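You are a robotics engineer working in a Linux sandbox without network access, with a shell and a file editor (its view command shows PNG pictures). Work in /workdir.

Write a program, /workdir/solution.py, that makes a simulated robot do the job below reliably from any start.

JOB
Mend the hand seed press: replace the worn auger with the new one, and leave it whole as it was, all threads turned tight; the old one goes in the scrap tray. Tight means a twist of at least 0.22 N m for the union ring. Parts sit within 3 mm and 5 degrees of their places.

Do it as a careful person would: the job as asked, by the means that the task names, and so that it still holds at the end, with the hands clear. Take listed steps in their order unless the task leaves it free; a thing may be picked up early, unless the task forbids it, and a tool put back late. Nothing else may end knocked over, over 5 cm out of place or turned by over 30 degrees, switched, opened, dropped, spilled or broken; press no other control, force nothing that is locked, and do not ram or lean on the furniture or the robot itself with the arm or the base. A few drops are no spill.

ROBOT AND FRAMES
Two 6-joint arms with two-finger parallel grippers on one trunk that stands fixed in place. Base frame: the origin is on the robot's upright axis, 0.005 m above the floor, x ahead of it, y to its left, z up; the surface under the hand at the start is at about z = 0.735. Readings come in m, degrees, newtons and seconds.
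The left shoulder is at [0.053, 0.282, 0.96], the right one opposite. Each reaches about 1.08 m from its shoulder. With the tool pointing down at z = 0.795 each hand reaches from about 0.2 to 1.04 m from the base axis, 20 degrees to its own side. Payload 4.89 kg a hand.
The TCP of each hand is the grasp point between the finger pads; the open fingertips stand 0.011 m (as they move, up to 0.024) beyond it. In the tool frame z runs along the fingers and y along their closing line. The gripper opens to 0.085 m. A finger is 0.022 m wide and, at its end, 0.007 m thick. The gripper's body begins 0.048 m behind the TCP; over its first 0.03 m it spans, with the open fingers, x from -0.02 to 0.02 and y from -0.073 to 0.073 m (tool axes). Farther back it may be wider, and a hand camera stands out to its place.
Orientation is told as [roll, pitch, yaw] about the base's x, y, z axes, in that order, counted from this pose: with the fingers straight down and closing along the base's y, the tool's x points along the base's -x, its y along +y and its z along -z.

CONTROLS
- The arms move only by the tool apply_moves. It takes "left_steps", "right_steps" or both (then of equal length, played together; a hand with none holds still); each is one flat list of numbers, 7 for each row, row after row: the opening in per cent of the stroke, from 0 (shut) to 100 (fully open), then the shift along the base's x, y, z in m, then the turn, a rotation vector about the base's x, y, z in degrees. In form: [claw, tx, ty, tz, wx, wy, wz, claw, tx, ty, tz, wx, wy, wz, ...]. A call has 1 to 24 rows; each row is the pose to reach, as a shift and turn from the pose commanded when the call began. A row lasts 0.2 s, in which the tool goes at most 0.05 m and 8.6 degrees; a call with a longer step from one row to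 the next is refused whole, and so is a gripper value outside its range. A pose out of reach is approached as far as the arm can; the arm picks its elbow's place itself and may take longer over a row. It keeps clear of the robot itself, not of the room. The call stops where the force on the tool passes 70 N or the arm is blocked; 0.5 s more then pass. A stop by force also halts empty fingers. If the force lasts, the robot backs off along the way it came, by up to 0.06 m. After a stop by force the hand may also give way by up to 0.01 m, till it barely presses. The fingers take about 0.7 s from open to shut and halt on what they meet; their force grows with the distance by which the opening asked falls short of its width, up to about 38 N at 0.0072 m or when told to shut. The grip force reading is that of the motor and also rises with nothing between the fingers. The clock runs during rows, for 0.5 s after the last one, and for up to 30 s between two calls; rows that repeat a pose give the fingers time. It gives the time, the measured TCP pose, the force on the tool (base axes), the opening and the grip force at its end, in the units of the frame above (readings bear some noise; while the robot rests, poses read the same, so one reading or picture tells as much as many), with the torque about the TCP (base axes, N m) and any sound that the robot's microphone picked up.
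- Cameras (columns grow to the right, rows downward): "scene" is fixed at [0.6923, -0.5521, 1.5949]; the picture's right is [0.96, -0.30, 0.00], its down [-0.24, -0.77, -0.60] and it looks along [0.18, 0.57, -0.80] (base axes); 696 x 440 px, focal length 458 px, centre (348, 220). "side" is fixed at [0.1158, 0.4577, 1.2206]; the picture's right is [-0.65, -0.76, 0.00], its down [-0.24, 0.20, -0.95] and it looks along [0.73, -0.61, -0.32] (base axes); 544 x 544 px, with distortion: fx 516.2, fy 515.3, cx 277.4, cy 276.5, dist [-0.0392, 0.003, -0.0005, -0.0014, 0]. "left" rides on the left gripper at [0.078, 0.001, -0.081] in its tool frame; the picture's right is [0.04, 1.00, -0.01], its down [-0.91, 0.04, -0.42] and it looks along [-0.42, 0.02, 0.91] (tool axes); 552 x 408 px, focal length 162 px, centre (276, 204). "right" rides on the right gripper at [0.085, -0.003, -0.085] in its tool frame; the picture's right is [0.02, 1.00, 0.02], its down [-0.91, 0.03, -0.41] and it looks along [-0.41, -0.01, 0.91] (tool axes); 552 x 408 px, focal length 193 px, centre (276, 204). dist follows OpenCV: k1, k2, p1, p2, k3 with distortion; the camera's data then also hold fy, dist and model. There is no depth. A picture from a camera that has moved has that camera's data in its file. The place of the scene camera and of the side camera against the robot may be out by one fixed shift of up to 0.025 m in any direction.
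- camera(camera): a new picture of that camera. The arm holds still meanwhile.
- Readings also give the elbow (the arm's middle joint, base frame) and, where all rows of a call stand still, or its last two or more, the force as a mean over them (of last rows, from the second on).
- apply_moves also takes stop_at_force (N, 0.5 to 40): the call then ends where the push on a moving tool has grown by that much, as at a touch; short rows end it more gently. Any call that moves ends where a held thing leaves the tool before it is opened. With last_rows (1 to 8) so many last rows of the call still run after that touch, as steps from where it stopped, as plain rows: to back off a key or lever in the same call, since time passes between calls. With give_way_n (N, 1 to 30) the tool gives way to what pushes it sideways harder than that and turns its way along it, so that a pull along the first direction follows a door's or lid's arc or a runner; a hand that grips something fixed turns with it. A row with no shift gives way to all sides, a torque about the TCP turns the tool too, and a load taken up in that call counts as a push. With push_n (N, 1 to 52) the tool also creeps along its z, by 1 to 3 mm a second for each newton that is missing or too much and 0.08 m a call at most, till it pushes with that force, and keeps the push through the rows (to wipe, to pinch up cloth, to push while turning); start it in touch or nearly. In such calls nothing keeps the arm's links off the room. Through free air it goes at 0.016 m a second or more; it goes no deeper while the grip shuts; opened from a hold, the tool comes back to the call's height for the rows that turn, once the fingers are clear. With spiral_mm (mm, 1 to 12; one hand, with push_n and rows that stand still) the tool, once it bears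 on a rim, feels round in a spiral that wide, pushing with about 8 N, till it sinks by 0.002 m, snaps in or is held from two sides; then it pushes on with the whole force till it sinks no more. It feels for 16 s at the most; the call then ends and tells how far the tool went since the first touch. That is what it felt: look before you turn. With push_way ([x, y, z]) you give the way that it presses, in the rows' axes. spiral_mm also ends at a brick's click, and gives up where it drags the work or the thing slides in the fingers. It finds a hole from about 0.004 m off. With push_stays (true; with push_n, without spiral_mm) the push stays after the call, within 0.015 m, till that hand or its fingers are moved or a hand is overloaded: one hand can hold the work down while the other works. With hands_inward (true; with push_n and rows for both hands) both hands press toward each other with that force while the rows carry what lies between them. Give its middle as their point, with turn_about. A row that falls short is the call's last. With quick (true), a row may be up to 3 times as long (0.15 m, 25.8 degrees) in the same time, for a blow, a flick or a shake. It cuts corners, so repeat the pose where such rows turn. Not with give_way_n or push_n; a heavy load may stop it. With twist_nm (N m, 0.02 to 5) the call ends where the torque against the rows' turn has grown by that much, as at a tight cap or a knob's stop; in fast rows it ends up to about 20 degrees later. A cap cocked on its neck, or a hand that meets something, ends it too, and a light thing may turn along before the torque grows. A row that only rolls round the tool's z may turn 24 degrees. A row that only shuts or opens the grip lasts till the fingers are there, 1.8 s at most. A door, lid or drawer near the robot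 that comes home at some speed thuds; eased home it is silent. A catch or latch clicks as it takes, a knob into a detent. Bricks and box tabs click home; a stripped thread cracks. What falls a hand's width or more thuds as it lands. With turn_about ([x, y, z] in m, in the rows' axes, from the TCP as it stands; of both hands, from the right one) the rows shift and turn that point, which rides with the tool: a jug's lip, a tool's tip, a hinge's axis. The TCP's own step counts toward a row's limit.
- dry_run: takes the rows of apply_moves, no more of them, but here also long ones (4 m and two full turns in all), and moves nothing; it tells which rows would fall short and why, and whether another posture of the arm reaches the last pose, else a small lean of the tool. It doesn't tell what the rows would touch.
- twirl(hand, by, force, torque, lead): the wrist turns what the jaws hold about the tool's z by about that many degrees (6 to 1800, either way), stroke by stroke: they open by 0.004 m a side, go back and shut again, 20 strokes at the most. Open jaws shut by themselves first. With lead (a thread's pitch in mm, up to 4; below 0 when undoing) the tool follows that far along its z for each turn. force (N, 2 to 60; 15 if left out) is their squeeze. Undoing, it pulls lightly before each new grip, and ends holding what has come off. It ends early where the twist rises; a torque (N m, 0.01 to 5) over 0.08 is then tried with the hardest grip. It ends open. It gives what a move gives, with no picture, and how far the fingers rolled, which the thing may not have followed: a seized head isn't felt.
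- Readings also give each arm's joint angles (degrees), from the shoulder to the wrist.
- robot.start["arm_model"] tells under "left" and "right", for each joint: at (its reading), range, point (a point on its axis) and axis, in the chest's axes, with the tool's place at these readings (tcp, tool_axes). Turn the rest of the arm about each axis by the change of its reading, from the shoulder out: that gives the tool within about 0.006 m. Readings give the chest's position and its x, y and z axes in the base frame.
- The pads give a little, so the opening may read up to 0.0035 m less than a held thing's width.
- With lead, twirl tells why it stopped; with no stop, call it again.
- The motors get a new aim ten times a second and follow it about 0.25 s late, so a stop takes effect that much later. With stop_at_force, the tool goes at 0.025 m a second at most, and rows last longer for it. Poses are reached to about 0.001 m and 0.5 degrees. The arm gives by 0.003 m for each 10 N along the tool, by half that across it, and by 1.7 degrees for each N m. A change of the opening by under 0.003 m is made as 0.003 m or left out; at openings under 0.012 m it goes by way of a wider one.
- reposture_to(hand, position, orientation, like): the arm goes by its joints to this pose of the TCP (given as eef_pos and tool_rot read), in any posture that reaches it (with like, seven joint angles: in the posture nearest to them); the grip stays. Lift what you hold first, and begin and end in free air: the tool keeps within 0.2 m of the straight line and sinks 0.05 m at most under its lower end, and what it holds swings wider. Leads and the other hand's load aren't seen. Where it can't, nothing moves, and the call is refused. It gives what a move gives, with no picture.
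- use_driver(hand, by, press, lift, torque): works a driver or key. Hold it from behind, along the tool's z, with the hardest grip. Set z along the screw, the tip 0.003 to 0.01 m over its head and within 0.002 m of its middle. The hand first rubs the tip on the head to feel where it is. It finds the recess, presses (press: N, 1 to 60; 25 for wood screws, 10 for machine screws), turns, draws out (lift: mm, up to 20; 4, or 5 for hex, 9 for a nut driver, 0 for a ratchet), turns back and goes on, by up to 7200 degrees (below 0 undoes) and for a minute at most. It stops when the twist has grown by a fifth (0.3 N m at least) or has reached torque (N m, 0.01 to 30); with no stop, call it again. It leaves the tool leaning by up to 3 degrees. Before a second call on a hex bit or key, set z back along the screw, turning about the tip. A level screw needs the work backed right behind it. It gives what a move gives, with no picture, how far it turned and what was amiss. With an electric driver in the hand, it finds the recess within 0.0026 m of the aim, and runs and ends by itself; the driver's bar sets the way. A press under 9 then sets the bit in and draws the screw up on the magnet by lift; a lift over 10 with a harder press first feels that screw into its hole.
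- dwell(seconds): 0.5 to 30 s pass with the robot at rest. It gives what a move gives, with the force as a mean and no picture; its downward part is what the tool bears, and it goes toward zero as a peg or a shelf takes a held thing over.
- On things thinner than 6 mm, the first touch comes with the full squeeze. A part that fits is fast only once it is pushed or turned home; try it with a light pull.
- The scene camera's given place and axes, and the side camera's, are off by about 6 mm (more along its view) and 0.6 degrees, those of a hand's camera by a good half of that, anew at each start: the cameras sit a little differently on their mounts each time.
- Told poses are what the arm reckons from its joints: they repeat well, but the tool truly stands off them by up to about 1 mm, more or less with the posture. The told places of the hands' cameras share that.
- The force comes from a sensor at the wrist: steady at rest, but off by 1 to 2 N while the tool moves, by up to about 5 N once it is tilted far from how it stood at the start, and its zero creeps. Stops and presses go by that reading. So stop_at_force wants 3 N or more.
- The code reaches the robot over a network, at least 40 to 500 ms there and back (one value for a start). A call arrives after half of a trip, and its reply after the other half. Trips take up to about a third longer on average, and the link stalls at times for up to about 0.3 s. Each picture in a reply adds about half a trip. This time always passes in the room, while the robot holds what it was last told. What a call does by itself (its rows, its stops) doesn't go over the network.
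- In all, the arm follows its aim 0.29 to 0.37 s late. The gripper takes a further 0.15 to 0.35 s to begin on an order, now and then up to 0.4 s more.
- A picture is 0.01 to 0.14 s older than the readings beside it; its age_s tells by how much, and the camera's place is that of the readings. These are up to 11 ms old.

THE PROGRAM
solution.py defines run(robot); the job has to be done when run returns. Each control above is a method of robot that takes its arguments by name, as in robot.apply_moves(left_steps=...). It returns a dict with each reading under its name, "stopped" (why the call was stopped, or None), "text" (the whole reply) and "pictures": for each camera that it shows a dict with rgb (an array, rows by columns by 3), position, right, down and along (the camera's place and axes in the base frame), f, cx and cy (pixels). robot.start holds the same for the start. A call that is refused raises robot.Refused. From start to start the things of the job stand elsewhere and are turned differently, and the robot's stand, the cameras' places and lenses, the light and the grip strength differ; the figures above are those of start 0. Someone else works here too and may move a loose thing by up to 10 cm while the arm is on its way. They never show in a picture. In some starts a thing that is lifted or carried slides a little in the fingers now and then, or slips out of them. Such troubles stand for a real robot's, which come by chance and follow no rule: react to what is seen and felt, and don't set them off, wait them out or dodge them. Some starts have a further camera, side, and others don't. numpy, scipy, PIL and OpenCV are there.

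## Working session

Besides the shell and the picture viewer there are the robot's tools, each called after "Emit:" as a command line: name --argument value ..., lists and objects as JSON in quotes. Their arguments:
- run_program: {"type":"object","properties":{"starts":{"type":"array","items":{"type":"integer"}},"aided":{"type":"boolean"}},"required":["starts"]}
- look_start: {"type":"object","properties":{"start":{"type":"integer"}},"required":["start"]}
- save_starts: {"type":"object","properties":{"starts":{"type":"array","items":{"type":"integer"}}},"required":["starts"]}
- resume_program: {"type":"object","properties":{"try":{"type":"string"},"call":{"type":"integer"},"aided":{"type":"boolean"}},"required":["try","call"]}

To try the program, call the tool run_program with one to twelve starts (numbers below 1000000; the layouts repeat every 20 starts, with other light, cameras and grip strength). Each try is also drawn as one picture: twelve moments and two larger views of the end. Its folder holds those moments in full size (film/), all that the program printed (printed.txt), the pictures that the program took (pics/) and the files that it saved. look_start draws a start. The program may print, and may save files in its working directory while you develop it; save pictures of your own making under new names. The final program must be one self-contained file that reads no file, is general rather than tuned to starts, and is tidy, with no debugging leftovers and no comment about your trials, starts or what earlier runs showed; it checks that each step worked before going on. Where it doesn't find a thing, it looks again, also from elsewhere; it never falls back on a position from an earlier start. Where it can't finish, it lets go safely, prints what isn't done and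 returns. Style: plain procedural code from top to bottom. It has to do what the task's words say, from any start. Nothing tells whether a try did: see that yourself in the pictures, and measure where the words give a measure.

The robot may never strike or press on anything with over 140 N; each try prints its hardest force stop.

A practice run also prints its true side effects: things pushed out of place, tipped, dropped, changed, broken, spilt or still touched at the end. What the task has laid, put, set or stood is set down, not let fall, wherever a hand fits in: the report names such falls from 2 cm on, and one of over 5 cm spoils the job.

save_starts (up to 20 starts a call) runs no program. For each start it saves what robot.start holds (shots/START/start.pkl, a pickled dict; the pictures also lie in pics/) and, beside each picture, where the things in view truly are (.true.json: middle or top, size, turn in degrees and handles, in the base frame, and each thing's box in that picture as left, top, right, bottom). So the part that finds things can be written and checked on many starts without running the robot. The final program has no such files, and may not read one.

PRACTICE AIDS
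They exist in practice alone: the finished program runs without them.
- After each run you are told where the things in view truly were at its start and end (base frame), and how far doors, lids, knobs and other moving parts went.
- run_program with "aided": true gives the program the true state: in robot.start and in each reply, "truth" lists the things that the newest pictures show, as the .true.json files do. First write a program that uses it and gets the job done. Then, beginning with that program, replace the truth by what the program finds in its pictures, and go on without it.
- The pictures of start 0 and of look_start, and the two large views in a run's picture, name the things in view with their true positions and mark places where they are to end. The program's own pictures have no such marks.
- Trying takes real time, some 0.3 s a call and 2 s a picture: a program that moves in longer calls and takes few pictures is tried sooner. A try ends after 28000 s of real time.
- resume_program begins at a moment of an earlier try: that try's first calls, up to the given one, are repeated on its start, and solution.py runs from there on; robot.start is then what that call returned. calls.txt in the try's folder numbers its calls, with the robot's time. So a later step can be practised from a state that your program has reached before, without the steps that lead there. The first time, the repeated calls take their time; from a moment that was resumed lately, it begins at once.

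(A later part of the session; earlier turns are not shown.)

```bash
cd /workdir; cat dev/p2c_find.py; cat dev/d_log.py dev/d_err.py dev/d_drop.py dev/mkdrop.py dev/lg.sh
```

```text
# ---------------------------------------------------------------- finding things

ANY_POSE = [1, 1, 1, 15, 15, 15]  # best_match's freedom for a rod's middle and axis


def beyond(values, low, high):
    """How far each row of values lies outside the bounds, in units of their width."""
    low, high = np.array(low), np.array(high)
    return (np.maximum(0, np.maximum(low - values, values - high)) / (high - low)).sum(axis=1)


def set_press_top(job, top):
    """Enter the press as an obstacle that is built up to this height at scale 1."""
    foot, spout = job.press, 0.045 * heading(job.press_yaw)
    job.obstacles["press"] = [(foot, foot + 0.055 * job.scale * UP, 0.034),
                              (foot - 0.04 * UP, foot - 0.03 * UP, 0.065),
                              (foot + 0.04 * UP, foot + 0.04 * UP + spout, 0.022),
                              (foot, foot + (top * job.scale - 0.012) * UP, 0.018)]


def find_press(job, views):
    """Fit the press's plate, ring and barrel: place, yaw and scale."""
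    def match(view, guess):
        feet = np.column_stack([guess[:, :2], job.bench + NECK_TOP * guess[:, 3]])
        plate = on_rectangles(view, guess[:, :2], job.bench + 0.005, guess[:, 2], guess[:, 3:] * [0.12, 0.15])
        barrel = on_rods(view, feet, UP, guess[:, 3], BARREL_OUTLINE[::2])
        return (edge_match(view, plate) + edge_match(view, barrel)) / 2

    guesses = spread_out(*around([0.72, 0], 0.33, 0.014), np.arange(-36, 37, 12), [1])
    best, score = best_match(views, match, guesses, [1, 1, 700, 8], [0.007, 0.003, 0.001], 0.4)
    if score < 0.34:
        raise Trouble("the press is not in sight")
    job.press, job.press_yaw, job.scale = np.append(best[:2], job.bench), best[2], best[3]
    job.axis = dict.fromkeys(SIDE, job.press)  # as each hand finds it: the arms differ a little
    set_press_top(job, NECK_TOP + BARREL_LENGTH)


def find_leaflet(job, views):
    """Enter the white card that leans behind the press as an obstacle, if there is one."""
    border = [(side, up, side, 0) for side in (-1, 1) for up in np.arange(0.02, 0.16, 0.02)]
    border = np.array(border + [(along, 0, 0, -1) for along in np.linspace(-0.9, 0.9, 18)])
    for view in views:
        usual, bright = np.percentile(view.rgb[view.clear > 0, 2], [50, 98.5])
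        white = np.clip((view.rgb[..., 2] - usual) / (bright - usual + 1) * 2.5 - 1, 0, 1)
        view.white = np.dstack([white.astype(np.float32), view.clear])

    def on_card(guess, along, up):
        lean = np.radians(guess[:, 4:])
        slope = heading(guess[:, 2]) * np.sin(lean) + UP * np.cos(lean)
        foot = np.column_stack([guess[:, :2], np.full(len(guess), job.bench)])
        return foot[:, None] + along[..., None] * heading(guess[:, 2] + 90)[:, None] + up[..., None] * slope[:, None]

    def match(view, guess):
        contrast, seen = 0, 0
        for width in (0.006, 0.02):
            inside, outside = (sample(view.white, project(view, on_card(
                guess, border[:, 0] * guess[:, 3:4] / 2 + out * border[:, 2], border[:, 1] + out * border[:, 3])))
                for out in (-width, width))
            both = inside[..., 1] * outside[..., 1] / 2
            contrast, seen = contrast + (both * (inside - outside)[..., 0]).mean(axis=1), seen + both.mean(axis=1)
        return np.array([contrast - beyond(guess[:, 3:], [0.37, 5], [0.55, 45]), seen])

    guesses = spread_out(*around(job.press + [0.2, 0, 0], 0.3, 0.025), np.arange(-48, 49, 8), [0.42], [28])
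    best, score = best_match(views, match, guesses, [1, 1, 250, 2, 400], [0.015, 0.006, 0.003], 0.4)
    if score > 0.15:
        rows = [on_card(best[None], best[3] * np.array([-0.5, 0.5]), np.array([up, up]))[0]
                for up in np.arange(0.01, 0.32, 0.03)]
        job.obstacles["leaflet"] = [(start, end, 0.012) for start, end in rows]
        job.leaflet = best


def in_front(job, points):
    """Which of the points lie neither under nor behind the leaflet."""
    if job.leaflet is None:
        return np.ones(len(points), bool)
    offsets, yaw = points[:, :2] - job.leaflet[:2], job.leaflet[2]
    return (offsets @ heading(yaw)[:2] < 0) | (abs(offsets @ heading(yaw + 90)[:2]) > job.leaflet[3] / 2)


def find_tray(job, views):
    """Fit the scrap tray's rim, round its last place if it was seen before. Returns whether it is there."""
    def match(view, guess):
        rim = edge_match(view, on_rectangles(view, guess[:, :2], job.bench + guess[:, 5], guess[:, 2], guess[:, 3:5]))
        rim[0] -= beyond(guess[:, 3:], [0.165, 0.098, 0.028], [0.21, 0.13, 0.038])
        return rim

    middle, reach, size, sizing, enough = job.press, 0.42, [0.186, 0.114, 0.033], [1, 1, 0.5], 0.42
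    if job.tray:
        middle, reach, size, sizing, enough = job.tray.centre, 0.14, job.tray.size, [0, 0, 0], 0.35
    guesses = spread_out(*around(middle, reach, 0.014), np.arange(-180, 0, 10), *np.vstack(size))
    guesses = guesses[in_front(job, guesses) & (np.linalg.norm(guesses[:, :2] - job.press[:2], axis=1) > 0.1)]
    distance = np.mean([view.origin[2] for view in views]) - job.bench
    best, score = best_match(views, match, guesses, [1, 1, 700, *sizing], [0.007, 0.003, 0.0015], distance)
    if score < enough:
        return False
    job.tray = SimpleNamespace(centre=np.append(best[:2], job.bench + 0.004), yaw=best[2], size=best[3:])
    sides = heading(best[2] + np.array([0, 90])) * best[3:5, None] / 2
    corners = job.tray.centre + 0.026 * UP + np.array([[1, 1], [1, -1], [-1, -1], [-1, 1]]) @ sides
    job.obstacles["tray"] = [(corners[index - 1], corners[index], 0.006) for index in range(4)]
    return True


def rod_match(job, part, view, feet, axes, hidden, far):
    """edge_match for the part above the hidden height; an auger's flight counts too."""
    outline = part.outline[part.outline[:, 0, 0] > hidden]
    result = edge_match(view, on_rods(view, feet, axes, job.scale, outline[::2 if far else 1]))
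    if far and part is not job.barrel:
        result[0] += 0.7 * flight_match(view, feet, axes, job.scale)
    elif part is job.new:
        result[0] = 0.5 * result[0] + 0.9 * crest_match(view, feet, axes, job.scale, hidden)
    if view.change is not None:
        result[0] += change_match(view, feet, axes, part.length, part.width)
    return result


def fit_rod(job, part, views, guesses, freedom, blurs, hidden=-1.0, avoid=None):
    """Fit the part, upright or level for choice, from guesses of its middle and axis.

    The views are near ones, or else far ones with a list of points where the part is not.
    Returns the score, the foot and the axis.
    """
    far = avoid is not None

    def match(view, guess):
        axes = unit(guess[:, 3:])
        result = rod_match(job, part, view, guess[:, :3] - axes * part.length / 2, axes, hidden, far)
        result[0] -= 0.008 * np.log1p(4000 * axes[:, 2] ** 2 * (1 - axes[:, 2] ** 2))
        result[0] -= 20 * np.maximum(0, job.bench + 0.45 * part.width - guess[:, 2])
        result[0] -= sum(np.linalg.norm(guess[:, :3] - point, axis=1) < 0.018 for point in avoid or [])
        return result

    best, score = best_match(views, match, guesses, freedom, blurs, 0.35 if far else 0.17)
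    return score, best[:3] - unit(best[3:]) * part.length / 2, unit(best[3:])


def stands(part):
    return part.axis[2] > 0.7


def on_press(job, part):
    return part.axis[2] > 0.95 and np.linalg.norm((part.foot - job.press)[:2]) < 0.015


def middle_of(part):
    return part.foot + part.axis * part.length / 2


def points_along(part):
    return list(np.linspace(part.foot, part.foot + part.axis * part.length, 7))


def in_tray(job, foot, axis):
    ends = np.array([foot, foot + axis * job.worn.length]) - job.tray.centre
    within = abs(ends @ heading(job.tray.yaw + np.array([0, 90])).T) < job.tray.size[:2] / 2
    return within.all() and ends[:, 2].max() < 0.026


def note_place(job, part, foot, axis):
    part.foot, part.axis = foot, axis
    capsule = foot, foot + axis * part.length, part.girth / 2 + 0.006
    job.obstacles[part.name] = [] if on_press(job, part) else [capsule]


def spot_part(job, part, views, middle, reach, lying=True, passed=()):
    """Note the likeliest place of the part in views from above, off the points passed. Returns its score."""
    avoid = [*passed, *(point for other in (job.new, job.worn, job.barrel)
                        if other is not part and other.name in job.obstacles for point in points_along(other))]

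    def open_places(step, *ranges):
        guesses = spread_out(*around(middle, reach, step), *ranges)
        return guesses[in_front(job, guesses)]

    guesses = open_places(0.004, [job.bench + part.stand + part.length / 2], [0], [0], [1])
    guesses = np.vstack([guesses, [*(job.press + (part.seat + part.length / 2) * UP), *UP]])
    fits = [fit_rod(job, part, views, guesses, [1, 1, 0, 0, 0, 0], [0.003, 0.002, 0.001], avoid=avoid)]
    if lying:
        guesses = open_places(0.011, [job.bench + part.girth / 2 + 0.003], np.arange(0, 360, 360 / 19))
        guesses = np.column_stack([guesses[:, :3], heading(guesses[:, 3])])
        fits.append(fit_rod(job, part, views, guesses, ANY_POSE, [0.004, 0.003, 0.002, 0.001], avoid=avoid))
    score, foot, axis = max(fits, key=lambda fit: fit[0] + 0.15 * fit[2][2])  # clutter passes for a lying rod sooner
    note_place(job, part, foot, axis)
    return score


def looks_rusty(job, views, foot, axis):
    """Whether the auger that lies there is brown and dull rather than bright steel."""
    marks = spread_out(np.arange(0.015, 0.125, 0.001), [0.008], np.linspace(-0.5, 0.5, 5))
    rust = []
    for view in views:
        shade = np.log(sample(view.rgb, on_rods(view, foot[None], axis, job.scale, marks))[0] + 5.0)
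        gloss = np.percentile(shade.mean(axis=1), 95) - np.median(view.grey[view.clear > 0])
        rust.append(np.median(shade[:, 0] - shade[:, 2]) - gloss / 2)
    return np.mean(rust) > 0.75


def refine_part(job, part, views, reach):
    """Fit the part closely to near views. Returns whether they show it."""
    middle = middle_of(part)
    if stands(part):
        guesses = spread_out(*around(middle, reach, 0.003), *np.vstack([middle[2], *part.axis]))
        hidden = 0.015 if part is job.barrel else 0.06 if on_press(job, part) else 0.04
        score, foot, axis = fit_rod(job, part, views, guesses, [1, 1, 0, 5, 5, 0], [0.002, 0.001], hidden)
        weakest = min(rod_match(job, part, view, foot[None], axis[None], hidden, False)[0, 0] for view in views)
        found = score > 0.2 and weakest > 0.13
    else:
        places = spread_out(*around(middle, reach, 0.004), middle[2] + np.array([-0.005, 0, 0.005]))
        guesses = [[*place, *(way * part.axis)] for place in places for way in (1, -1)]
        score, foot, axis = fit_rod(job, part, views, guesses, ANY_POSE, [0.003, 0.002, 0.001])
        score += np.mean([change_match(view, foot[None], axis, part.length, part.width) for view in views])
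        found = score > (0.55 if part is job.worn and in_tray(job, foot, axis) else 0.72)
        found = found and not (part is job.new and looks_rusty(job, views, foot, axis))
    if found:
        note_place(job, part, foot, axis)
    return found


def check_hold(job, hand, views, either_way=False):
    """Measure in the hand's own views how far the load has slid or swung, and if asked which way round it is."""
    load, part = job.load[hand], job.load[hand].part
    height, angle, depth = load.hold
    expected = np.array([[height, angle, depth, 0], [part.length - height, angle + 180, depth, 0]])
    ends = part.outline[abs(part.outline[:, 0, 0] * job.scale / part.length - 0.5) > 0.335]

    def match(view, guess):
        feet, axes = held_rod(*guess[:, :3].T)
        feet[:, 1] = guess[:, 3]
        feet, axes = view.pose[:3] + feet @ axes_of(view.pose).T, axes @ axes_of(view.pose).T
        result = 0.65 * rod_match(job, part, view, feet, axes, -1, False)
        result += 0.35 * edge_match(view, on_rods(view, feet, axes, job.scale, ends))
        flipped = (guess[:, 1] > angle + 90).astype(int)
        change = (guess - expected[flipped]) / [0.008, 1.5, 0.001, 0.002]
        result[0] -= np.log1p(change ** 2) @ [0.008, 0.012, 0.02, 0.012] + 0.015 * flipped
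        return result

    guesses = np.vstack([spread_out(np.arange(low - 0.018, part.length + 0.015, 0.003), middle + np.arange(-45, 46, 3),
                                    [depth], [0]) for low, middle in expected[:1 + either_way, :2]])
    best, score = best_match(views, match, guesses, [1, 700, 0.7, 0.5], [0.002, 0.0012, 0.0007], 0.13)
    if score < 0.12:
        raise Trouble(f"the {part.name} cannot be made out in the fingers")
    best[1] = wrap(best[1])
    load.hold = np.where(abs(best[:3] - load.hold) > [0.003, 2.5, 0.004], best[:3], load.hold)


def read_slots(job, view):
    """Of the barrel on the press: how far it stands too high, and the bearing of one of its twelve slots."""
    heights = (SLOT_HEIGHT + np.arange(-0.027, 0.04, 0.0005)) * job.scale
    facing, angles = bearing(view.origin - job.press), np.arange(-72, 73)
    wall = job.press + heights[:, None, None] * UP + heading(facing + angles) * job.barrel.width / 2
    pattern = np.exp(1j * np.outer(np.radians(facing + angles), [12, 24])) * (abs(angles) < 62)[:, None]
    shifts = spread_out([-0.003, 0, 0.003], np.arange(-0.003, 0.003, 0.0001)) @ heading([facing, facing + 90])
    greys = [sample(view.grey, project(view, wall + shift)) for shift in shifts]
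    fits = [cv2.morphologyEx(grey, cv2.MORPH_BLACKHAT, np.ones((1, 19))) @ pattern for grey in greys]
    waves = max(fits, key=lambda fit: abs(fit.sum(axis=0)).sum())[:, 0]
    slotted = np.clip(300 * (waves / waves.sum()).real - 1.5, 1e-9, 1)
    return np.average(heights, weights=slotted) - SLOT_HEIGHT * job.scale, np.degrees(np.angle(waves.sum())) / 12


def ring_rise(job, view):
    """How far the union ring stands above its place in a closed press."""
    outline, home = BARREL_OUTLINE[BARREL_OUTLINE[:, 0, 0] < 0.01], job.press + job.barrel.seat * UP

    def match(view, feet):
        result = edge_match(view, on_rods(view, feet, UP, job.scale, outline))
        result[0] -= 20 * np.linalg.norm((feet - home)[:, :2], axis=1)
        return result

    guesses = home + np.outer(np.arange(-0.003, 0.014, 0.001), UP)
    return best_match([view], match, guesses, [0.5, 0.5, 1], [0.0015, 0.0007], 0.17)[0][2] - home[2]

# ---- dev only
import pickle, sys, traceback
np.set_printoptions(precision=4,suppress=True,linewidth=200)
DEV=SimpleNamespace(T={},n=0,job=None,last={},calls=0,save=True)
def dev_note(r):
    job=DEV.job
    for t in (r.get('truth') or []):
        o=DEV.T.get(t['name']);DEV.T[t['name']]=t
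        k='centre' if 'centre' in t else 'top'
        held=[h for h in SIDE if job and job.load[h] and job.load[h].part.name in t['name']]
        if held:
            h=held[0];job.reading.update(r);p=measured(job,h);v=np.round(axes_of(p).T@(np.array(t['centre'])-p[:3])*1000,1)
            l=DEV.last.get(t['name'])
            if l is None or np.linalg.norm(v-l)>2.6: print('   INHAND','first' if l is None else 'CHANGED',r['time'],t['name'],v,'tilt',t['tilt'],'yaw',t['yaw'],'tool',p,'gap',r[h+'_finger_gap']);DEV.last[t['name']]=v
        else:
            DEV.last.pop(t['name'],None)
            if o and np.linalg.norm(np.array(o[k])-t[k])>.008 and not(t['name']=='union ring' and any(job.load[h] and job.load[h].part.name=='barrel' for h in SIDE)): print('   MOVED',r['time'],t['name'],o[k],t[k],o.get('yaw'),t.get('yaw'),t.get('tilt'))
    return r
class Spy:
    def __init__(s,robot): s.r=robot;s.Refused=robot.Refused;s.start=dev_note(robot.start)
    def __getattr__(s,name):
        def f(**kw):
            r0=getattr(s.r,name)(**kw);DEV.calls+=1;r={**DEV.job.reading,**r0}
            extra=[l[:150] for l in r['text'].split('\n') if (not l.startswith(('left_','right_','chest','time','taken','truth','left joints','right joints'))) and name!='camera']
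            if name=='apply_moves':
                h='left' if 'left_steps' in kw else 'right'
                fr=[x.name for x in traceback.extract_stack()[:-2] if x.name not in('<module>','run','real_run','move','g','<genexpr>','_run_code','_run_module_as_main')][-3:]
                print(DEV.calls,r['time'],h[0],'/'.join(fr),r[h+'_eef_pos'],r[h+'_tool_rot'],'F',r[h+'_ft_force'],'M',r[h+'_wrist_torque'],'g',r[h+'_finger_gap'],r[h+'_finger_force'],*[e.replace('the force on the tool changed by as much as was asked; the commanded pose now lies on the row\'s line, as far along as','TOUCH') for e in extra])
            elif extra: print(DEV.calls,name,extra)
            dev_note(r)
            if name=='camera' and DEV.save:
                DEV.n+=1;c=kw['camera'];tag=[x.name for x in traceback.extract_stack() if x.name not in('f','g','snap','look_from')][-1]
                pickle.dump((r['pictures'][c],{**{k:v for k,v in r.items() if k not in('pictures','arm_model','text','truth')},'T':dict(DEV.T),'call':DEV.calls,'job':{k:v for k,v in vars(DEV.job).items() if k not in('robot','reading','survey','done')}}),open(f'x{DEV.n:03d}_{tag}_{c}.pkl','wb'))
                print(DEV.calls,r['time'],'PIC',DEV.n,tag,c)
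            return r0
        return f
real_run=run;real_new_job=new_job
def new_job(robot):
    DEV.job=real_new_job(robot);return DEV.job
def run(robot):
    out=sys.stdout;sys.stdout=open('log.txt','w',buffering=1)
    try: real_run(Spy(robot))
    except Exception: traceback.print_exc(file=sys.stdout)
    finally:
        sys.stdout=out
        L=open('log.txt').read().split('\n')
        print('\n'.join([l[:100] for l in L if l and not l[0].isdigit() and not l.startswith(('#','   INHAND first','   MOVED'))][-8:]))

# ---- dev: compare perception with truth
def _wrap(name,after):
    f=globals()[name]
    def g(*a,**k):
        DEV.scores=[]
        try: r=f(*a,**k)
        except Trouble: print('#',name,'FAILED',np.round(DEV.scores,2));raise
        try: msg=after(r,*a,**k)
        except Exception as e: msg=(repr(e),)
        print('#',name,np.round(DEV.scores,2),*msg);return r
    globals()[name]=g
_bm=best_match
def best_match(*a,**k):
    r=_bm(*a,**k);DEV.scores.append(r[1]);return r
def mm(v): return np.round(np.asarray(v)*1000,1)
def TT(part): return DEV.T['press barrel' if part.name=='barrel' else part.name]
def _part(r,job,part,*a,**k): return part.name,r if isinstance(r,(bool,np.bool_)) else '',mm(middle_of(part)-TT(part)['centre']),'tilt %.1f/%s'%(np.degrees(np.arccos(part.axis[2])),TT(part)['tilt'])
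def _hold(r,job,hand,views,**k):
    l=job.load[hand];f,u=held_rod(*l.hold);p=measured(job,hand);e=p[:3]+axes_of(p)@(f+u*l.part.length/2)-(TT(l.part)['centre'] if DEV.T else 0)
    return l.part.name,'hold',np.round((l.hold-l.part.hold)*[1000,1,1000],1),'err',mm([e@heading(p[3]),e@heading(p[3]+90),e[2]]),DEV.T and TT(l.part)['tilt']
_wrap('find_press',lambda r,job,v:(mm(job.press[:2]-DEV.T['union ring']['centre'][:2]),'s %.3f'%(job.scale-DEV.T['new auger']['size'][2]/.134),'z',mm(job.bench+.004-DEV.T['scrap']['top'][2])))
_wrap('find_leaflet',lambda r,job,v:(job.leaflet,))
_wrap('find_tray',lambda r,job,*a:(r,)+((mm(job.tray.centre-DEV.T['scrap']['top']),round(job.tray.yaw-DEV.T['scrap']['yaw'],1)) if r else ()))
_wrap('spot_part',_part);_wrap('refine_part',_part);_wrap('check_hold',_hold)
_wrap('read_slots',lambda r,*a:(mm(r[0]),round(r[1],1),round((r[1]-DEV.T['press barrel']['yaw'])%30-15,1),DEV.T['press barrel']['yaw']-DEV.__dict__.setdefault('yaw0',DEV.T['press barrel']['yaw'])))
_wrap('reach_round_lying',lambda r,job,hand,part,p:(r,hold_at(measured(job,hand),part)))
_wrap('plan_grip',lambda r,job,hand,part:(hand,r))
_wrap('ring_rise',lambda r,*a:(mm(r),))
_wrap('lower_onto_press',lambda r,job,hand,*a:(r,mm(foot_height(job,hand)-job.load[hand].part.seat)))
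_wrap('wind_up_ring',lambda r,job,*a:(r,round(job.undone)))
_wrap('free_sweep',lambda r,job,hand,f:(hand,np.round(r)))

# ---- dev: deliberate drops.  DROPS[start layout key] = (part name, when)
def _key(robot): return tuple(np.round(robot.start['left_eef_pos'],3))
_play=play
def play(job,hand,poses,**k):
    l=job.load[hand];D=DEV.__dict__.setdefault('drops',list(DROPS[_key(job.robot)]))
    if l and D and D[0][0]==l.part.name and job.opening[hand]==0:
        fr=[x.name for x in traceback.extract_stack()]
        if D[0][1] in fr and len(poses)>D[0][2]:
            _play(job,hand,poses[:D[0][2]]);print('DROP',D.pop(0))
            job.robot.apply_moves(**{hand+'_steps':[100*(l.part.width+.04)/STROKE,0,0,0,0,0,0]*8})
            return _play(job,hand,[job.aim[hand]]*2)
    return _play(job,hand,poses,**k)

_survey=survey
def survey(job):
    _survey(job);D=DEV.__dict__.setdefault('drops',list(DROPS[_key(job.robot)]))
    while D and D[0][0] in('fakenew','faketray'):
        k,x,y=D.pop(0);print('FAKE',k,x,y)
        if k=='fakenew': job.new.foot=job.new.foot+[x,y,0]
        else: job.tray.centre=job.tray.centre+[x,y,0];job.tray.yaw+=20
import sys,numpy as np
from lib import load
D=eval(sys.argv[1]);open('d_drops.py','w').write('\nDROPS=%r\n'%{tuple(np.round(load(s)[0]['left_eef_pos'],3).tolist()):v for s,v in D.items()})
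# lg.sh run_start from_pattern count : compact log
sed -n "/$2/,\$p" /workdir/runs/$1/log.txt | grep -E "^[^0-9]|grip/feel|set_down/feel|stopped|out of reach" | sed -e 's/np.float64//g' -e 's/array//g' -e 's/\([0-9]\.[0-9][0-9][0-9][0-9]\)[0-9]*/\1/g' -e 's/ M \[[^]]*\]//' -e 's/  */ /g' -e 's/stopped in row/row/' -e 's/(\(left\|right\) hand)//' | cut -c1-${4:-170} | head -${3:-30}
```

Emit:
run_program --starts '[5,7,8,9,10,11]' --aided true

```text
start 5: the program ran to its end; ended at 684 s after 320 calls; force stops 0; side effects: none; picture: runs/023_start5/film.png
truly, at the start (base frame, m): new auger middle [0.733, 0.172, 0.826], turned 38.0 degrees; press barrel middle [0.75, -0.039, 0.875], turned -94.0 degrees; union ring middle [0.75, -0.039, 0.821], turned -94.0 degrees; scrap top [0.66, -0.269, 0.751], turned -146.0 degrees; scrap tray middle [0.66, -0.269, 0.764], turned -146.0 degrees; auger holder middle [0.753, 0.178, 0.771], turned -117.0 degrees
truly, at the end (base frame, m): new auger middle [0.75, -0.039, 0.833], turned -2.0 degrees; press barrel middle [0.75, -0.039, 0.875], turned -96.0 degrees; union ring middle [0.75, -0.039, 0.821], turned -20.0 degrees; worn auger middle [0.661, -0.273, 0.762], turned 112.0 degrees; scrap top [0.66, -0.269, 0.751], turned -146.0 degrees; scrap tray middle [0.66, -0.269, 0.764], turned -146.0 degrees
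DROP ('new auger', 'take', 17)
   INHAND CHANGED 328.7 new auger [177.6  97.9  55. ] tilt 90 yaw 169.0 tool [ 0.7283  0.1722  0.929
Trouble: the new auger slipped out of the fingers
The press is mended.

start 7: the program ran to its end; ended at 916 s after 391 calls; force stops 0; side effects: none; picture: runs/023_start7/film.png
truly, at the start (base frame, m): new auger middle [0.718, 0.144, 0.819], turned 138.0 degrees; press barrel middle [0.83, 0.112, 0.865], turned -85.0 degrees; union ring middle [0.83, 0.112, 0.814], turned -85.0 degrees; scrap top [0.751, -0.108, 0.748], turned -113.0 degrees; scrap tray middle [0.751, -0.108, 0.763], turned -113.0 degrees; auger holder middle [0.722, 0.181, 0.766], turned -96.0 degrees
truly, at the end (base frame, m): new auger middle [0.83, 0.111, 0.825], turned 94.0 degrees; press barrel middle [0.831, 0.112, 0.865], turned -85.0 degrees; union ring middle [0.83, 0.112, 0.814], turned -29.0 degrees; worn auger middle [0.758, -0.094, 0.759], turned 157.0 degrees; scrap top [0.751, -0.108, 0.748], turned -113.0 degrees; auger holder middle [0.722, 0.181, 0.766], turned -96.0 degrees
FAKE fakenew 0.03 0.09
FAKE faketray -0.06 -0.06
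Trouble: the worn auger may have been moved
   INHAND CHANGED 452.9 worn auger [12.6 -0.2 19.2] tilt 77 yaw -172.0 tool [  0.696    0.3415   0.9
Trouble: the worn auger cannot be made out in the fingers
Trouble: the worn auger was not yet in the scrap tray
The press is mended.

start 8: the program ran to its end; ended at 949 s after 457 calls; force stops 0; side effects: none; picture: runs/023_start8/film.png
truly, at the start (base frame, m): new auger middle [0.791, 0.159, 0.819], turned -87.0 degrees; press barrel middle [0.786, 0.027, 0.863], turned -83.0 degrees; union ring middle [0.786, 0.027, 0.814], turned -83.0 degrees; scrap top [0.825, -0.177, 0.75], turned -125.0 degrees
truly, at the end (base frame, m): new auger middle [0.786, 0.028, 0.825], turned 97.0 degrees; press barrel middle [0.786, 0.027, 0.863], turned -83.0 degrees; union ring middle [0.786, 0.027, 0.814], turned -25.0 degrees; worn auger middle [0.824, -0.176, 0.76], turned 145.0 degrees; scrap top [0.826, -0.178, 0.75], turned -125.0 degrees
   INHAND CHANGED 276.3 worn auger [115.2 -64.7 186.3] tilt 90 yaw 108.0 tool [ 0.7743  0.0152  0.97
Trouble: the worn auger slipped out of the fingers
DROP ('new auger', 'travel', 1)
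   INHAND CHANGED 383.2 new auger [ 84.7 134.7 231.4] tilt 90 yaw 178.0 tool [  0.7852   0.1415   0.
Trouble: the new auger slipped out of the fingers
Trouble: the left hand cannot find the new auger within its reach
Trouble: the worn auger was not yet in the scrap tray
The press is mended.

start 9: the program ran to its end; ended at 1707 s after 743 calls; force stops 0; side effects: none; picture: runs/023_start9/film.png
truly, at the start (base frame, m): new auger middle [0.852, 0.184, 0.827], turned 174.0 degrees; press barrel middle [0.802, -0.008, 0.875], turned -97.0 degrees; union ring middle [0.802, -0.008, 0.821], turned -97.0 degrees; scrap top [0.716, -0.23, 0.751], turned -85.0 degrees; scrap tray middle [0.716, -0.23, 0.765], turned -85.0 degrees; auger holder middle [0.832, 0.217, 0.771], turned -59.0 degrees
truly, at the end (base frame, m): new auger middle [0.802, -0.008, 0.833], turned -96.0 degrees; press barrel middle [0.803, -0.008, 0.875], turned 142.0 degrees; union ring middle [0.802, -0.008, 0.821], turned 177.0 degrees; worn auger middle [0.718, -0.229, 0.763], turned -175.0 degrees; scrap top [0.715, -0.234, 0.751], turned -86.0 degrees
   INHAND CHANGED 428.1 worn auger [-140.8 -176.5  -77.2] tilt 90 yaw -12.0 tool [  0.7142  -0.2115 
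Trouble: the left hand cannot find the new auger within its reach
Trouble: the left hand cannot find the new auger within its reach
   INHAND CHANGED 785.8 press barrel [ 0.1 -0.8  2.3] tilt 1 yaw -105.0 tool [ 0.7013 -0.5602  1.006
Trouble: the left hand cannot find the new auger within its reach
Trouble: the worn auger is not between the fingers
Trouble: the worn auger was not yet in the scrap tray
The press is mended.

start 10: the program ran to its end; ended at 412 s after 195 calls; force stops 0; side effects: sp barrel is still touched; picture: runs/023_start10/film.png
truly, at the start (base frame, m): new auger middle [0.801, 0.142, 0.822], turned -33.0 degrees; press barrel middle [0.805, -0.044, 0.87], turned -95.0 degrees; union ring middle [0.805, -0.044, 0.817], turned -95.0 degrees; scrap top [0.755, -0.256, 0.748], turned -79.0 degrees; scrap tray middle [0.755, -0.256, 0.763], turned -79.0 degrees
truly, at the end (base frame, m): new auger middle [0.804, -0.045, 0.828], turned -94.0 degrees; press barrel middle [0.681, -0.142, 0.96], turned -65.0 degrees; union ring middle [0.687, -0.123, 0.91], turned -150.0 degrees; worn auger middle [0.76, -0.257, 0.76], turned 7.0 degrees; scrap top [0.764, -0.255, 0.748], turned -84.0 degrees; scrap tray middle [0.764, -0.255, 0.763], turned -84.0 degrees; press leaflet middle [1.05, -0.186, 0.879], turned -100.0 degrees; auger holder middle [0.827, 0.169, 0.767], turned -134.0 degrees
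Trouble: there is no room to put the barrel down
Trouble: there is no room to put the barrel down
Trouble: there is no room to put the barrel down
Trouble: there is no room to put the barrel down
Trouble: there is no room to put the barrel down
Trouble: there is no room to put the barrel down
Trouble: there is no room to put the barrel down
Not done: put the barrel back; tighten the union ring; leave the worn auger in the scrap tray

start 11: the program ran to its end; ended at 1211 s after 599 calls; force stops 0; side effects: sp auger on the floor; picture: runs/023_start11/film.png
truly, at the start (base frame, m): new auger middle [0.814, 0.251, 0.829], turned 173.0 degrees; press barrel middle [0.8, 0.102, 0.877], turned -90.0 degrees; union ring middle [0.8, 0.102, 0.823], turned -90.0 degrees; scrap top [0.845, -0.088, 0.753], turned -76.0 degrees; scrap tray middle [0.845, -0.088, 0.766], turned -76.0 degrees
truly, at the end (base frame, m): new auger middle [0.379, -0.13, 0.021], turned 17.0 degrees; press barrel middle [0.801, 0.102, 0.877], turned -91.0 degrees; union ring middle [0.8, 0.102, 0.823], turned -89.0 degrees; scrap top [0.838, -0.104, 0.753], turned -83.0 degrees; auger holder middle [0.814, 0.29, 0.773], turned -89.0 degrees
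   INHAND CHANGED 546.4 new auger [-55.8   0.  -14.9] tilt 1 yaw 123.0 tool [  0.7952   0.1156   0.9
Trouble: the new auger does not go into the press
Trouble: the worn auger is not between the fingers
Trouble: the worn auger is not between the fingers
Trouble: the worn auger is not between the fingers
Trouble: the worn auger is not between the fingers
Trouble: the worn auger is not between the fingers
The press is mended.
```

```bash
cd /workdir; sh dev/lg.sh 023_start9 DROP 70 150
```

```text
DROP ('worn auger', 'travel', 4)
 INHAND CHANGED 355.4 worn auger [ 38.1 -9. 238.6] tilt 90 yaw -12.0 tool [ 0.7618 -0.0334 0.9711 2.8395 -0.0797 37.2 ] gap 0.0628
Trouble: the worn auger slipped out of the fingers
# plan_grip [] left (([ 0.08 , 55. , 0.011]), (-19.9000), (0.0563))
# refine_part [0.16] worn auger False [-73.4 29.5 74.7] tilt 0.2/90
# spot_part [0.93 0.66] worn auger [-23.8 223. 67.6] tilt 0.0/90
# plan_grip [] left (([ 0.08 , 55. , 0.011]), (50.0999), (0.0563))
# refine_part [0.28] worn auger True [-23.5 221.2 67.6] tilt 0.9/90
# plan_grip [] left (([ 0.08 , 55. , 0.011]), (35.0999), (0.0563))
# refine_part [0.26] worn auger True [-23.7 220.8 67.6] tilt 0.7/90
# plan_grip [] left (([ 0.08 , 55. , 0.011]), (30.0999), (0.0563))
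186 404.3 l grip/feel/play [0.8445, 0.1796, 0.843] [-1.4, -55.3, 31.2] F [1.9, -1.1, -1.7] g 0.0564 0.1
# refine_part [0.23] worn auger True [-24.3 220.5 67.6] tilt 0.8/90
 MOVED 412.0 new auger [0.852, 0.184, 0.827] [0.851, 0.184, 0.917] 174.0 174.0 0
 INHAND first 412.0 worn auger [ 191.8 -202.2 35.7] tilt 90 yaw -12.0 tool [ 0.8424 0.1799 0.9334 30.1312 -0.74 55.3069] gap 0.0224
 MOVED 413.6 new auger [0.851, 0.184, 0.917] [0.851, 0.184, 0.957] 174.0 174.0 0
 INHAND CHANGED 413.6 worn auger [ 224.5 -201.1 58.7] tilt 90 yaw -12.0 tool [ 0.8424 0.1793 0.9734 30.1312 -0.74 55.3069] gap 0.0224
# check_hold [0.27] worn auger hold [-0.8 -0.1 0.1] err [ 88.7 203.7 198.1] 90
 MOVED 418.4 new auger [0.851, 0.184, 0.957] [0.636, -0.167, 0.922] 174.0 -176.0 90
 INHAND CHANGED 418.4 worn auger [-173.4 -250.5 90.8] tilt 90 yaw -12.0 tool [ 0.6344 -0.1491 0.9315 95.1574 -0.0819 -35. ] gap 0.0224
 MOVED 420.6 new auger [0.636, -0.167, 0.922] [0.715, -0.229, 0.862] -176.0 -177.0 91
 INHAND CHANGED 420.6 worn auger [-195. -176.1 0. ] tilt 90 yaw -12.0 tool [ 0.7144 -0.2109 0.8707 95. 0. -35.3 ] gap 0.0224
# check_hold [0.28] worn auger hold [-0.8 -0.1 0.1] err [-176.6 176.1 103.7] 90
# find_tray [0.44] True [0. 0.9 0.2] -0.6
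 MOVED 423.1 new auger [0.715, -0.229, 0.862] [0.716, -0.229, 0.822] -177.0 -176.0 91
 INHAND CHANGED 423.1 worn auger [-172.2 -176.3 -32. ] tilt 90 yaw -12.0 tool [ 0.7145 -0.2111 0.8311 95.0425 0.0818 -35.1 ] gap 0.0224
198 428.1 l set_down/feel/play [0.7142, -0.2115, 0.7761] [0.1, 35.1, 95.1] F [-0.2, -0.4, -0.1] g 0.0224 22.9 row 22 : TOUCH t
 MOVED 428.1 new auger [0.716, -0.229, 0.822] [0.715, -0.229, 0.767] -176.0 -176.0 91
 INHAND CHANGED 428.1 worn auger [-140.8 -176.5 -77.2] tilt 90 yaw -12.0 tool [ 0.7142 -0.2115 0.7761 95.0425 0.0818 -35.1 ] gap 0.0224
# plan_grip [] left (([ 0.083, 50. , 0.006]), (-4.9000), (0.0563))
# refine_part [0.12] new auger False [105.8 420. 62.6] tilt 0.0/90
# spot_part [0.48 0.69] new auger [159.2 193.6 -5.6] tilt 90.5/90
# refine_part [0.45] new auger False [159.2 193.6 -5.6] tilt 90.5/90
# spot_part [0.45 0.58] new auger [127.3 233.8 62.6] tilt 0.0/90
# plan_grip [] left (([ 0.083, 50. , 0.006]), (-9.9000), (0.0563))
# refine_part [0.17] new auger False [127.3 233.8 62.6] tilt 0.0/90
# spot_part [0.51 0.59] new auger [-6.3 61.4 62.6] tilt 0.0/90
# plan_grip [] left (([ 0.083, 50. , 0.006]), (-34.9000), (0.0563))
# refine_part [0.11] new auger False [-6.3 61.4 62.6] tilt 0.0/90
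# spot_part [0.44 0.62] new auger [-48.9 -30.6 16.8] tilt 90.3/90
# refine_part [0.37] new auger False [-48.9 -30.6 16.8] tilt 90.3/90
Trouble: the left hand cannot find the new auger within its reach
# spot_part [0.49 0.69] new auger [158.7 193. -5.5] tilt 90.1/90
# refine_part [0.4] new auger False [158.7 193. -5.5] tilt 90.1/90
# spot_part [0.47 0.58] new auger [126.3 231.7 62.6] tilt 0.0/90
# plan_grip [] left (([ 0.083, 50. , 0.006]), (-9.9000), (0.0563))
# refine_part [0.17] new auger False [126.3 231.7 62.6] tilt 0.0/90
# spot_part [0.51 0.6 ] new auger [-5.2 62.8 62.6] tilt 0.0/90
# plan_grip [] left (([ 0.083, 50. , 0.006]), (-34.9000), (0.0563))
# refine_part [0.11] new auger False [-5.2 62.8 62.6] tilt 0.0/90
# spot_part [0.45 0.61] new auger [-50.9 -43. 7.6] tilt 89.9/90
# refine_part [0.29] new auger False [-50.9 -43. 7.6] tilt 89.9/90
Trouble: the left hand cannot find the new auger within its reach
# plan_grip [] left (([ 0.083, 50. , 0.006]), (-4.9000), (0.0563))
# refine_part [0.12] new auger False [105.8 420. 62.6] tilt 0.0/90
# spot_part [0.45 0.67] new auger [159.3 192.7 -5.6] tilt 90.3/90
# refine_part [0.53] new auger False [159.3 192.7 -5.6] tilt 90.3/90
# spot_part [0.46 0.58] new auger [126.8 233.3 62.6] tilt 0.0/90
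# plan_grip [] left (([ 0.083, 50. , 0.006]), (-9.9000), (0.0563))
# refine_part [0.17] new auger False [126.8 233.3 62.6] tilt 0.0/90
 INHAND CHANGED 785.8 press barrel [ 0.1 -0.8 2.3] tilt 1 yaw -105.0 tool [ 0.7013 -0.5602 1.0066 -0.3 0. 50. ] gap 0.0324
# spot_part [0.51 0.61] new auger [-5.6 61.5 62.6] tilt 0.0/90
# plan_grip [] left (([ 0.083, 50. , 0.006]), (-34.9000), (0.0563))
# refine_part [0.11] new auger False [-5.6 61.5 62.6] tilt 0.0/90
# spot_part [0.45 0.6 ] new auger [-5.3 43.5 62.6] tilt 0.0/90
# plan_grip [] left (([ 0.083, 50. , 0.006]), (-34.9000), (0.0563))
# refine_part [0.12] new auger False [-5.3 43.5 62.6] tilt 0.0/90
Trouble: the left hand cannot find the new auger within its reach
# spot_part [0.48 0.69] new auger [159.1 194.7 -4.6] tilt 90.3/90
# refine_part [0.43] new auger False [159.1 194.7 -4.6] tilt 90.3/90
```

```bash
cd /workdir; sh dev/lg.sh 023_start10 DROP 40 170; echo; sh dev/lg.sh 023_start11 DROP 70 150
```

```text
DROP ('barrel', 'travel', 3)
 INHAND CHANGED 234.7 press barrel [258.9 -17.6 105.1] tilt 98 yaw -73.0 tool [ 0.7883 -0.116 1.0325 9.0541 0.1275 50.4002] gap 0.0731
Trouble: the barrel slipped out of the fingers
# plan_grip [] right (([ 0.0501, 50. , 0.004 ]), (10.6840), (0.0670))
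# refine_part [0.13] barrel False [ 96.3 100.8 104.2] tilt 0.3/98
# spot_part [0.38 0.65] barrel [-3.3 -0.5 2.3] tilt 90.3/98
# refine_part [0.77] barrel True [-0.9 -1.2 0. ] tilt 96.8/98
# plan_grip [] right (([ 0.0791, 55. , 0.011 ]), (15.0999), (0.0560))
# refine_part [0.51] worn auger True [-0.8 -0.7 0.6] tilt 0.2/0
# plan_grip [] right (([ 0.0791, 55. , 0.011 ]), (15.0999), (0.0560))
133 281.3 r grip/feel/play [0.7956, -0.0471, 0.8474] [0.1, -54.6, 15.1] F [-1.9, 0.7, 0.2] g 0.056 0.1
# refine_part [0.46] worn auger True [-1. -0.3 0.6] tilt 0.1/0
 INHAND first 289.4 worn auger [10.4 -0.5 18.4] tilt 0 yaw -94.0 tool [ 0.7961 -0.047 0.9371 15.1457 0.1721 55.0004] gap 0.0221
# check_hold [0.48] worn auger hold [ 0.5 0.2 -0.1] err [-0.9 0.1 0.7] 0
# check_hold [0.46] worn auger hold [ 0.5 0.2 -0.1] err [ 1. -0.5 -0.2] 90
# find_tray [0.5] True [0.6 1. 0.4] -0.4
145 305.8 r set_down/feel/play [0.7515, -0.2389, 0.7741] [0.0, 34.8, 101.1] F [-1.6, 0.4, -1.8] g 0.0221 26.3 row 21 : TOUCH 
 MOVED 307.4 worn auger [0.755, -0.258, 0.765] [0.749, -0.259, 0.759] 11.0 11.0 90
# plan_grip [] left (([ 0.0821, 50. , 0.006 ]), (-9.9000), (0.0560))
# refine_part [0.42] new auger True [-1.3 -1.2 -0.4] tilt 0.2/0
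# plan_grip [] left (([ 0.0821, 50. , 0.006 ]), (-9.9000), (0.0560))
157 331.4 l grip/feel/play [0.7952, 0.1419, 0.8401] [-0.3, -50.2, -9.8] F [-2.7, -1.3, -0.9] g 0.0563 0.1
# refine_part [0.4] new auger True [-1.8 -1. -0.4] tilt 0.8/0
 INHAND first 340.2 new auger [10.4 -0.1 15.4] tilt 1 yaw -34.0 tool [ 0.795 0.1433 0.9299 -10.0509 -0.9621 50.1097] gap 0.0221
# check_hold [0.39] new auger hold [-0.1 0.2 -0.5] err [-1. -0.5 -0.4] 1
# free_sweep [] left [-79. 31.]
# check_hold [0.36] new auger hold [-0.1 0.2 -0.5] err [-1. 0.1 -0.9] 0
170 358.4 l lower_onto_press/feel/play [0.8037, -0.0397, 0.8556] [0.1, -50.0, -78.5] F [0.4, 0.0, 0.7] g 0.0221 27.2 row 5 : TOUCH th
# lower_onto_press [] True 8.6
172 362.1 l fit_new_auger/feel/play [0.8021, -0.04, 0.846] [0.5, -50.5, -63.5] F [-0.6, 0.0, -0.1] g 0.0221 26.8 row 4 : TOUCH th
# refine_part [0.73] barrel True [-1.9 -1.4 0.2] tilt 95.6/98
# plan_grip [] right (([ 0.082, -50. , 0.012]), (155.1), (0.0490))
186 394.4 r reach_round_lying/feel/play [0.6664, -0.1648, 0.7768] [33.6, -40.7, -7.0] F [-1.4, 0.8, 1.1] g 0.0493 0.0 row 23 : TOUCH 
 MOVED 394.4 worn auger [0.751, -0.259, 0.76] [0.759, -0.258, 0.76] 11.0 7.0 90
189 398.6 r reach_round_lying/feel/play [0.6676, -0.1641, 0.7751] [33.9, -40.9, -7.2] F [-0.3, 0.6, 1.1] g 0.0372 0.1 row 4 : TOUCH t
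# reach_round_lying [] True [ 0.0826 -50.0248 0.0193]
 INHAND first 405.9 press barrel [20.2 -3.4 46.9] tilt 23 yaw -65.0 tool [ 0.6668 -0.1636 0.8652 16.4672 24.7661 46.022 ] gap 0.0328
# check_hold [0.14] barrel hold [-29.2 79.7 15.1] err [ 25.4 -12.8 35.5] 23
Trouble: there is no room to put the barrel down
Trouble: there is no room to put the barrel back

DROP ('worn auger', 'travel', 1)
 INHAND CHANGED 304.8 worn auger [71.6 5.5 93.4] tilt 20 yaw -125.0 tool [ 0.7883 0.0988 0.9805 -9.1432 -0.4415 50.9021] gap 0.0628
Trouble: the worn auger slipped out of the fingers
# plan_grip [] left (([ 0.0798, 55. , 0.011 ]), (-14.9000), (0.0563))
# refine_part [0.16] worn auger False [-17. 3. -31.6] tilt 0.5/20
# spot_part [0.63 0.6 ] worn auger [ 9.8 162.7 -38.7] tilt 0.0/20
# plan_grip [] left (([ 0.0798, 55. , 0.011 ]), (45.0999), (0.0563))
# refine_part [0.21] worn auger False [ 9.8 162.7 -38.7] tilt 0.0/19
# spot_part [0.58 0.79] worn auger [ 56.5 -271.1 -94.2] tilt 89.8/19
# refine_part [0.6] worn auger True [ 65.6 -277.3 -106.7] tilt 89.8/19
# refine_part [0.61] worn auger True [ 68.2 -277.6 -106.7] tilt 89.7/19
# plan_grip [] left (([ 0.082, -63. , 0.012]), (-164.9), (0.0383))
185 381.9 l reach_round_lying/feel/play [0.858, -0.1789, 0.7831] [-16.5, -25.8, 21.1] F [-1.2, 0.3, 2.4] g 0.0391 0.2 row 22 : TOUCH t
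188 386.0 l reach_round_lying/feel/play [0.8584, -0.1793, 0.7826] [-16.6, -25.9, 21.2] F [-0.6, 0.3, 1.3] g 0.026 0.0 row 4 : TOUCH th
# reach_round_lying [] False [ 0.0822 -62.9739 0.0266]
Trouble: the worn auger has something in its way
# spot_part [0.5 0.68] worn auger [ 44.9 -275.1 -97.9] tilt 89.9/19
# refine_part [0.62] worn auger True [ 66.1 -272.2 -102. ] tilt 89.8/19
# plan_grip [] left (([ 0.112, -90. , 0.012]), (-149.9), (0.0383))
207 421.0 l reach_round_lying/feel/play [0.8362, -0.1722, 0.7896] [-30.1, 0.0, 14.4] F [-0.1, -1.4, -1.1] g 0.0384 0.1 the left forearm leant on somet
210 425.6 l reach_round_lying/feel/play [0.8361, -0.1782, 0.7974] [-30.6, -0.7, 14.4] F [1.3, -1.9, -7.1] g 0.0265 0.0 the left forearm leant on somet
211 426.3 l grip/reach_round_lying/play [0.8337, -0.1789, 0.8027] [-30.8, -1.1, 14.3] F [0.3, -0.5, -1.5] g 0.0265 0.1 the left forearm leant on somet
 MOVED 426.3 worn auger [0.812, 0.099, 0.865] [0.799, 0.102, 0.835] -114.0 -90.0 1
# reach_round_lying [] False [ 0.1156 -88.9448 0.0365]
Trouble: the worn auger has something in its way
# plan_grip [] left (([ 0.0828, 50. , 0.006 ]), (-4.9000), (0.0563))
# refine_part [0.32] new auger True [ 0.4 -0.8 -1.7] tilt 0.1/0
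# plan_grip [] left (([ 0.0828, 50. , 0.006 ]), (-4.9000), (0.0563))
222 449.9 l grip/feel/play [0.8096, 0.2504, 0.8459] [-0.2, -50.2, -4.8] F [-1.5, 0.7, -0.7] g 0.0564 0.0 hardest press of base, trunk or arm so far: 8
# refine_part [0.35] new auger True [ 0.3 -0.4 -1.7] tilt 0.3/0
 INHAND first 458.2 new auger [10.6 0.2 13.5] tilt 0 yaw 173.0 tool [ 0.8094 0.2511 0.9358 -4.9534 -0.1283 50.1002] gap 0.0223
# check_hold [0.45] new auger hold [-0.4 0.2 0.3] err [ 1.1 -0.3 -1.6] 0
# free_sweep [] left [-69. 41.]
DROP ('new auger', 'travel', 5)
 INHAND CHANGED 465.3 new auger [246.3 36.3 55.2] tilt 90 yaw -141.0 tool [ 0.7997 0.1481 0.986 -41.5771 -0.0637 50.4 ] gap 0.0628
Trouble: the new auger slipped out of the fingers
# plan_grip [] left (([ 0.0828, 50. , 0.006 ]), (0.0999), (0.0563))
# refine_part [0.09] new auger False [76.3 -0.4 66.3] tilt 0.3/90
# spot_part [0.58 0.77] new auger [2.6 1.8 1.6] tilt 90.1/90
# refine_part [0.62] new auger True [ 2. 0.6 -1. ] tilt 90.1/90
# refine_part [0.62] new auger True [ 2.2 1. -0.4] tilt 90.0/90
# plan_grip [] left (([ 0.082, 63. , 0.012]), (0.0999), (0.0383))
259 518.1 l reach_round_lying/feel/play [0.7284, 0.2692, 0.7744] [0.4, 27.0, 126.8] F [0.1, -1.0, 0.7] g 0.0389 0.0 hardest press of base, trunk or ar
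262 521.7 l reach_round_lying/feel/play [0.728, 0.2694, 0.7753] [0.4, 26.9, 126.8] F [0.3, -0.1, 0.3] g 0.0269 0.1 hardest press of base, trunk or arm
# reach_round_lying [] True [ 0.0818 63.0097 0.0165]
 INHAND first 528.9 new auger [12.5 -0.1 23.8] tilt 90 yaw 35.0 tool [ 0.728 0.2696 0.8656 126.5738 0.4459 -26.9009] gap 0.0223
# check_hold [0.37] new auger hold [-1.2 13. 10.8] err [ 0.7 0.3 -0. ] 90
# free_sweep [] left [-69. 41.]
 INHAND CHANGED 540.5 new auger [ 7. 0.5 20.5] tilt 2 yaw 122.0 tool [ 0.7928 0.1161 0.9862 -68.6196 0.5222 64.2049] gap 0.0221
# check_hold [0.23] new auger hold [-6.4 13. 10.8] err [-0. -0.5 -0.6] 2
 INHAND CHANGED 544.0 new auger [-36.5 0.4 -4.8] tilt 0 yaw 123.0 tool [ 0.7942 0.1163 0.9363 -68.5108 0.0452 63.1 ] gap 0.0221
274 546.4 l lower_onto_press/feel/play [0.7952, 0.1156, 0.9146] [-0.5, -62.5, -68.2] F [0.3, -1.4, -4.5] g 0.0216 37.6 hardest press of base, trunk or
 INHAND CHANGED 546.4 new auger [-55.8 0. -14.9] tilt 1 yaw 123.0 tool [ 0.7952 0.1156 0.9146 -68.6435 -0.2309 62.5009] gap 0.0216
276 564.9 l lower_onto_press/feel/play [0.7936, 0.1087, 0.9147] [-0.6, -62.0, -68.1] F [0.3, 0.1, -2.2] g 0.0216 37.6 hardest press of base, trunk or 
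277 578.2 l fit_new_auger/lower_onto_press/play [0.8003, 0.1002, 0.9021] [-0.9, -62.0, -67.1] F [-0.1, -1.0, -1.3] g 0.0216 37.5 the left tool went si
278 579.4 l lower_onto_press/feel/play [0.8004, 0.1002, 0.9019] [-0.9, -62.0, -67.2] F [-0.2, -1.9, -1.1] g 0.0216 37.4 hardest press of base, trunk o
# lower_onto_press [] False 46.0
Trouble: the new auger does not go into the press
# free_sweep [] left [-69. 41.]
# check_hold [0.17] new auger hold [74.3 13. 10.8] err [ 1.6 -0. -153. ] 1
# lower_onto_press [] True -12.6
288 618.9 l fit_new_auger/feel/play [0.7934, 0.1154, 0.9144] [0.9, -63.2, -69.4] F [-0.3, -0.3, -2.5] g 0.0216 37.8 hardest press of base, trunk or ar
 MOVED 623.2 new auger [0.799, 0.104, 0.971] [0.735, 0.062, 0.859] 114.0 135.0 138
 MOVED 625.2 new auger [0.735, 0.062, 0.859] [0.383, -0.101, 0.076] 135.0 -82.0 45
 MOVED 629.1 new auger [0.383, -0.101, 0.076] [0.379, -0.13, 0.021] -82.0 17.0 90
# check_hold [0.37] barrel hold [-0.1 -0.1 0.1] err [ 0.6 -0. 0.5] 0
300 648.7 r lower_onto_press/feel/play [0.798, 0.1014, 0.8772] [-0.2, -49.9, 14.3] F [-1.2, 0.0, -1.3] g 0.0324 37.8 hardest press of base, trunk or a
# lower_onto_press [] True 0.7
# read_slots [] 0.4 -14.9 1.1 -1.0
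# free_sweep [] right [-28. 82.]
```

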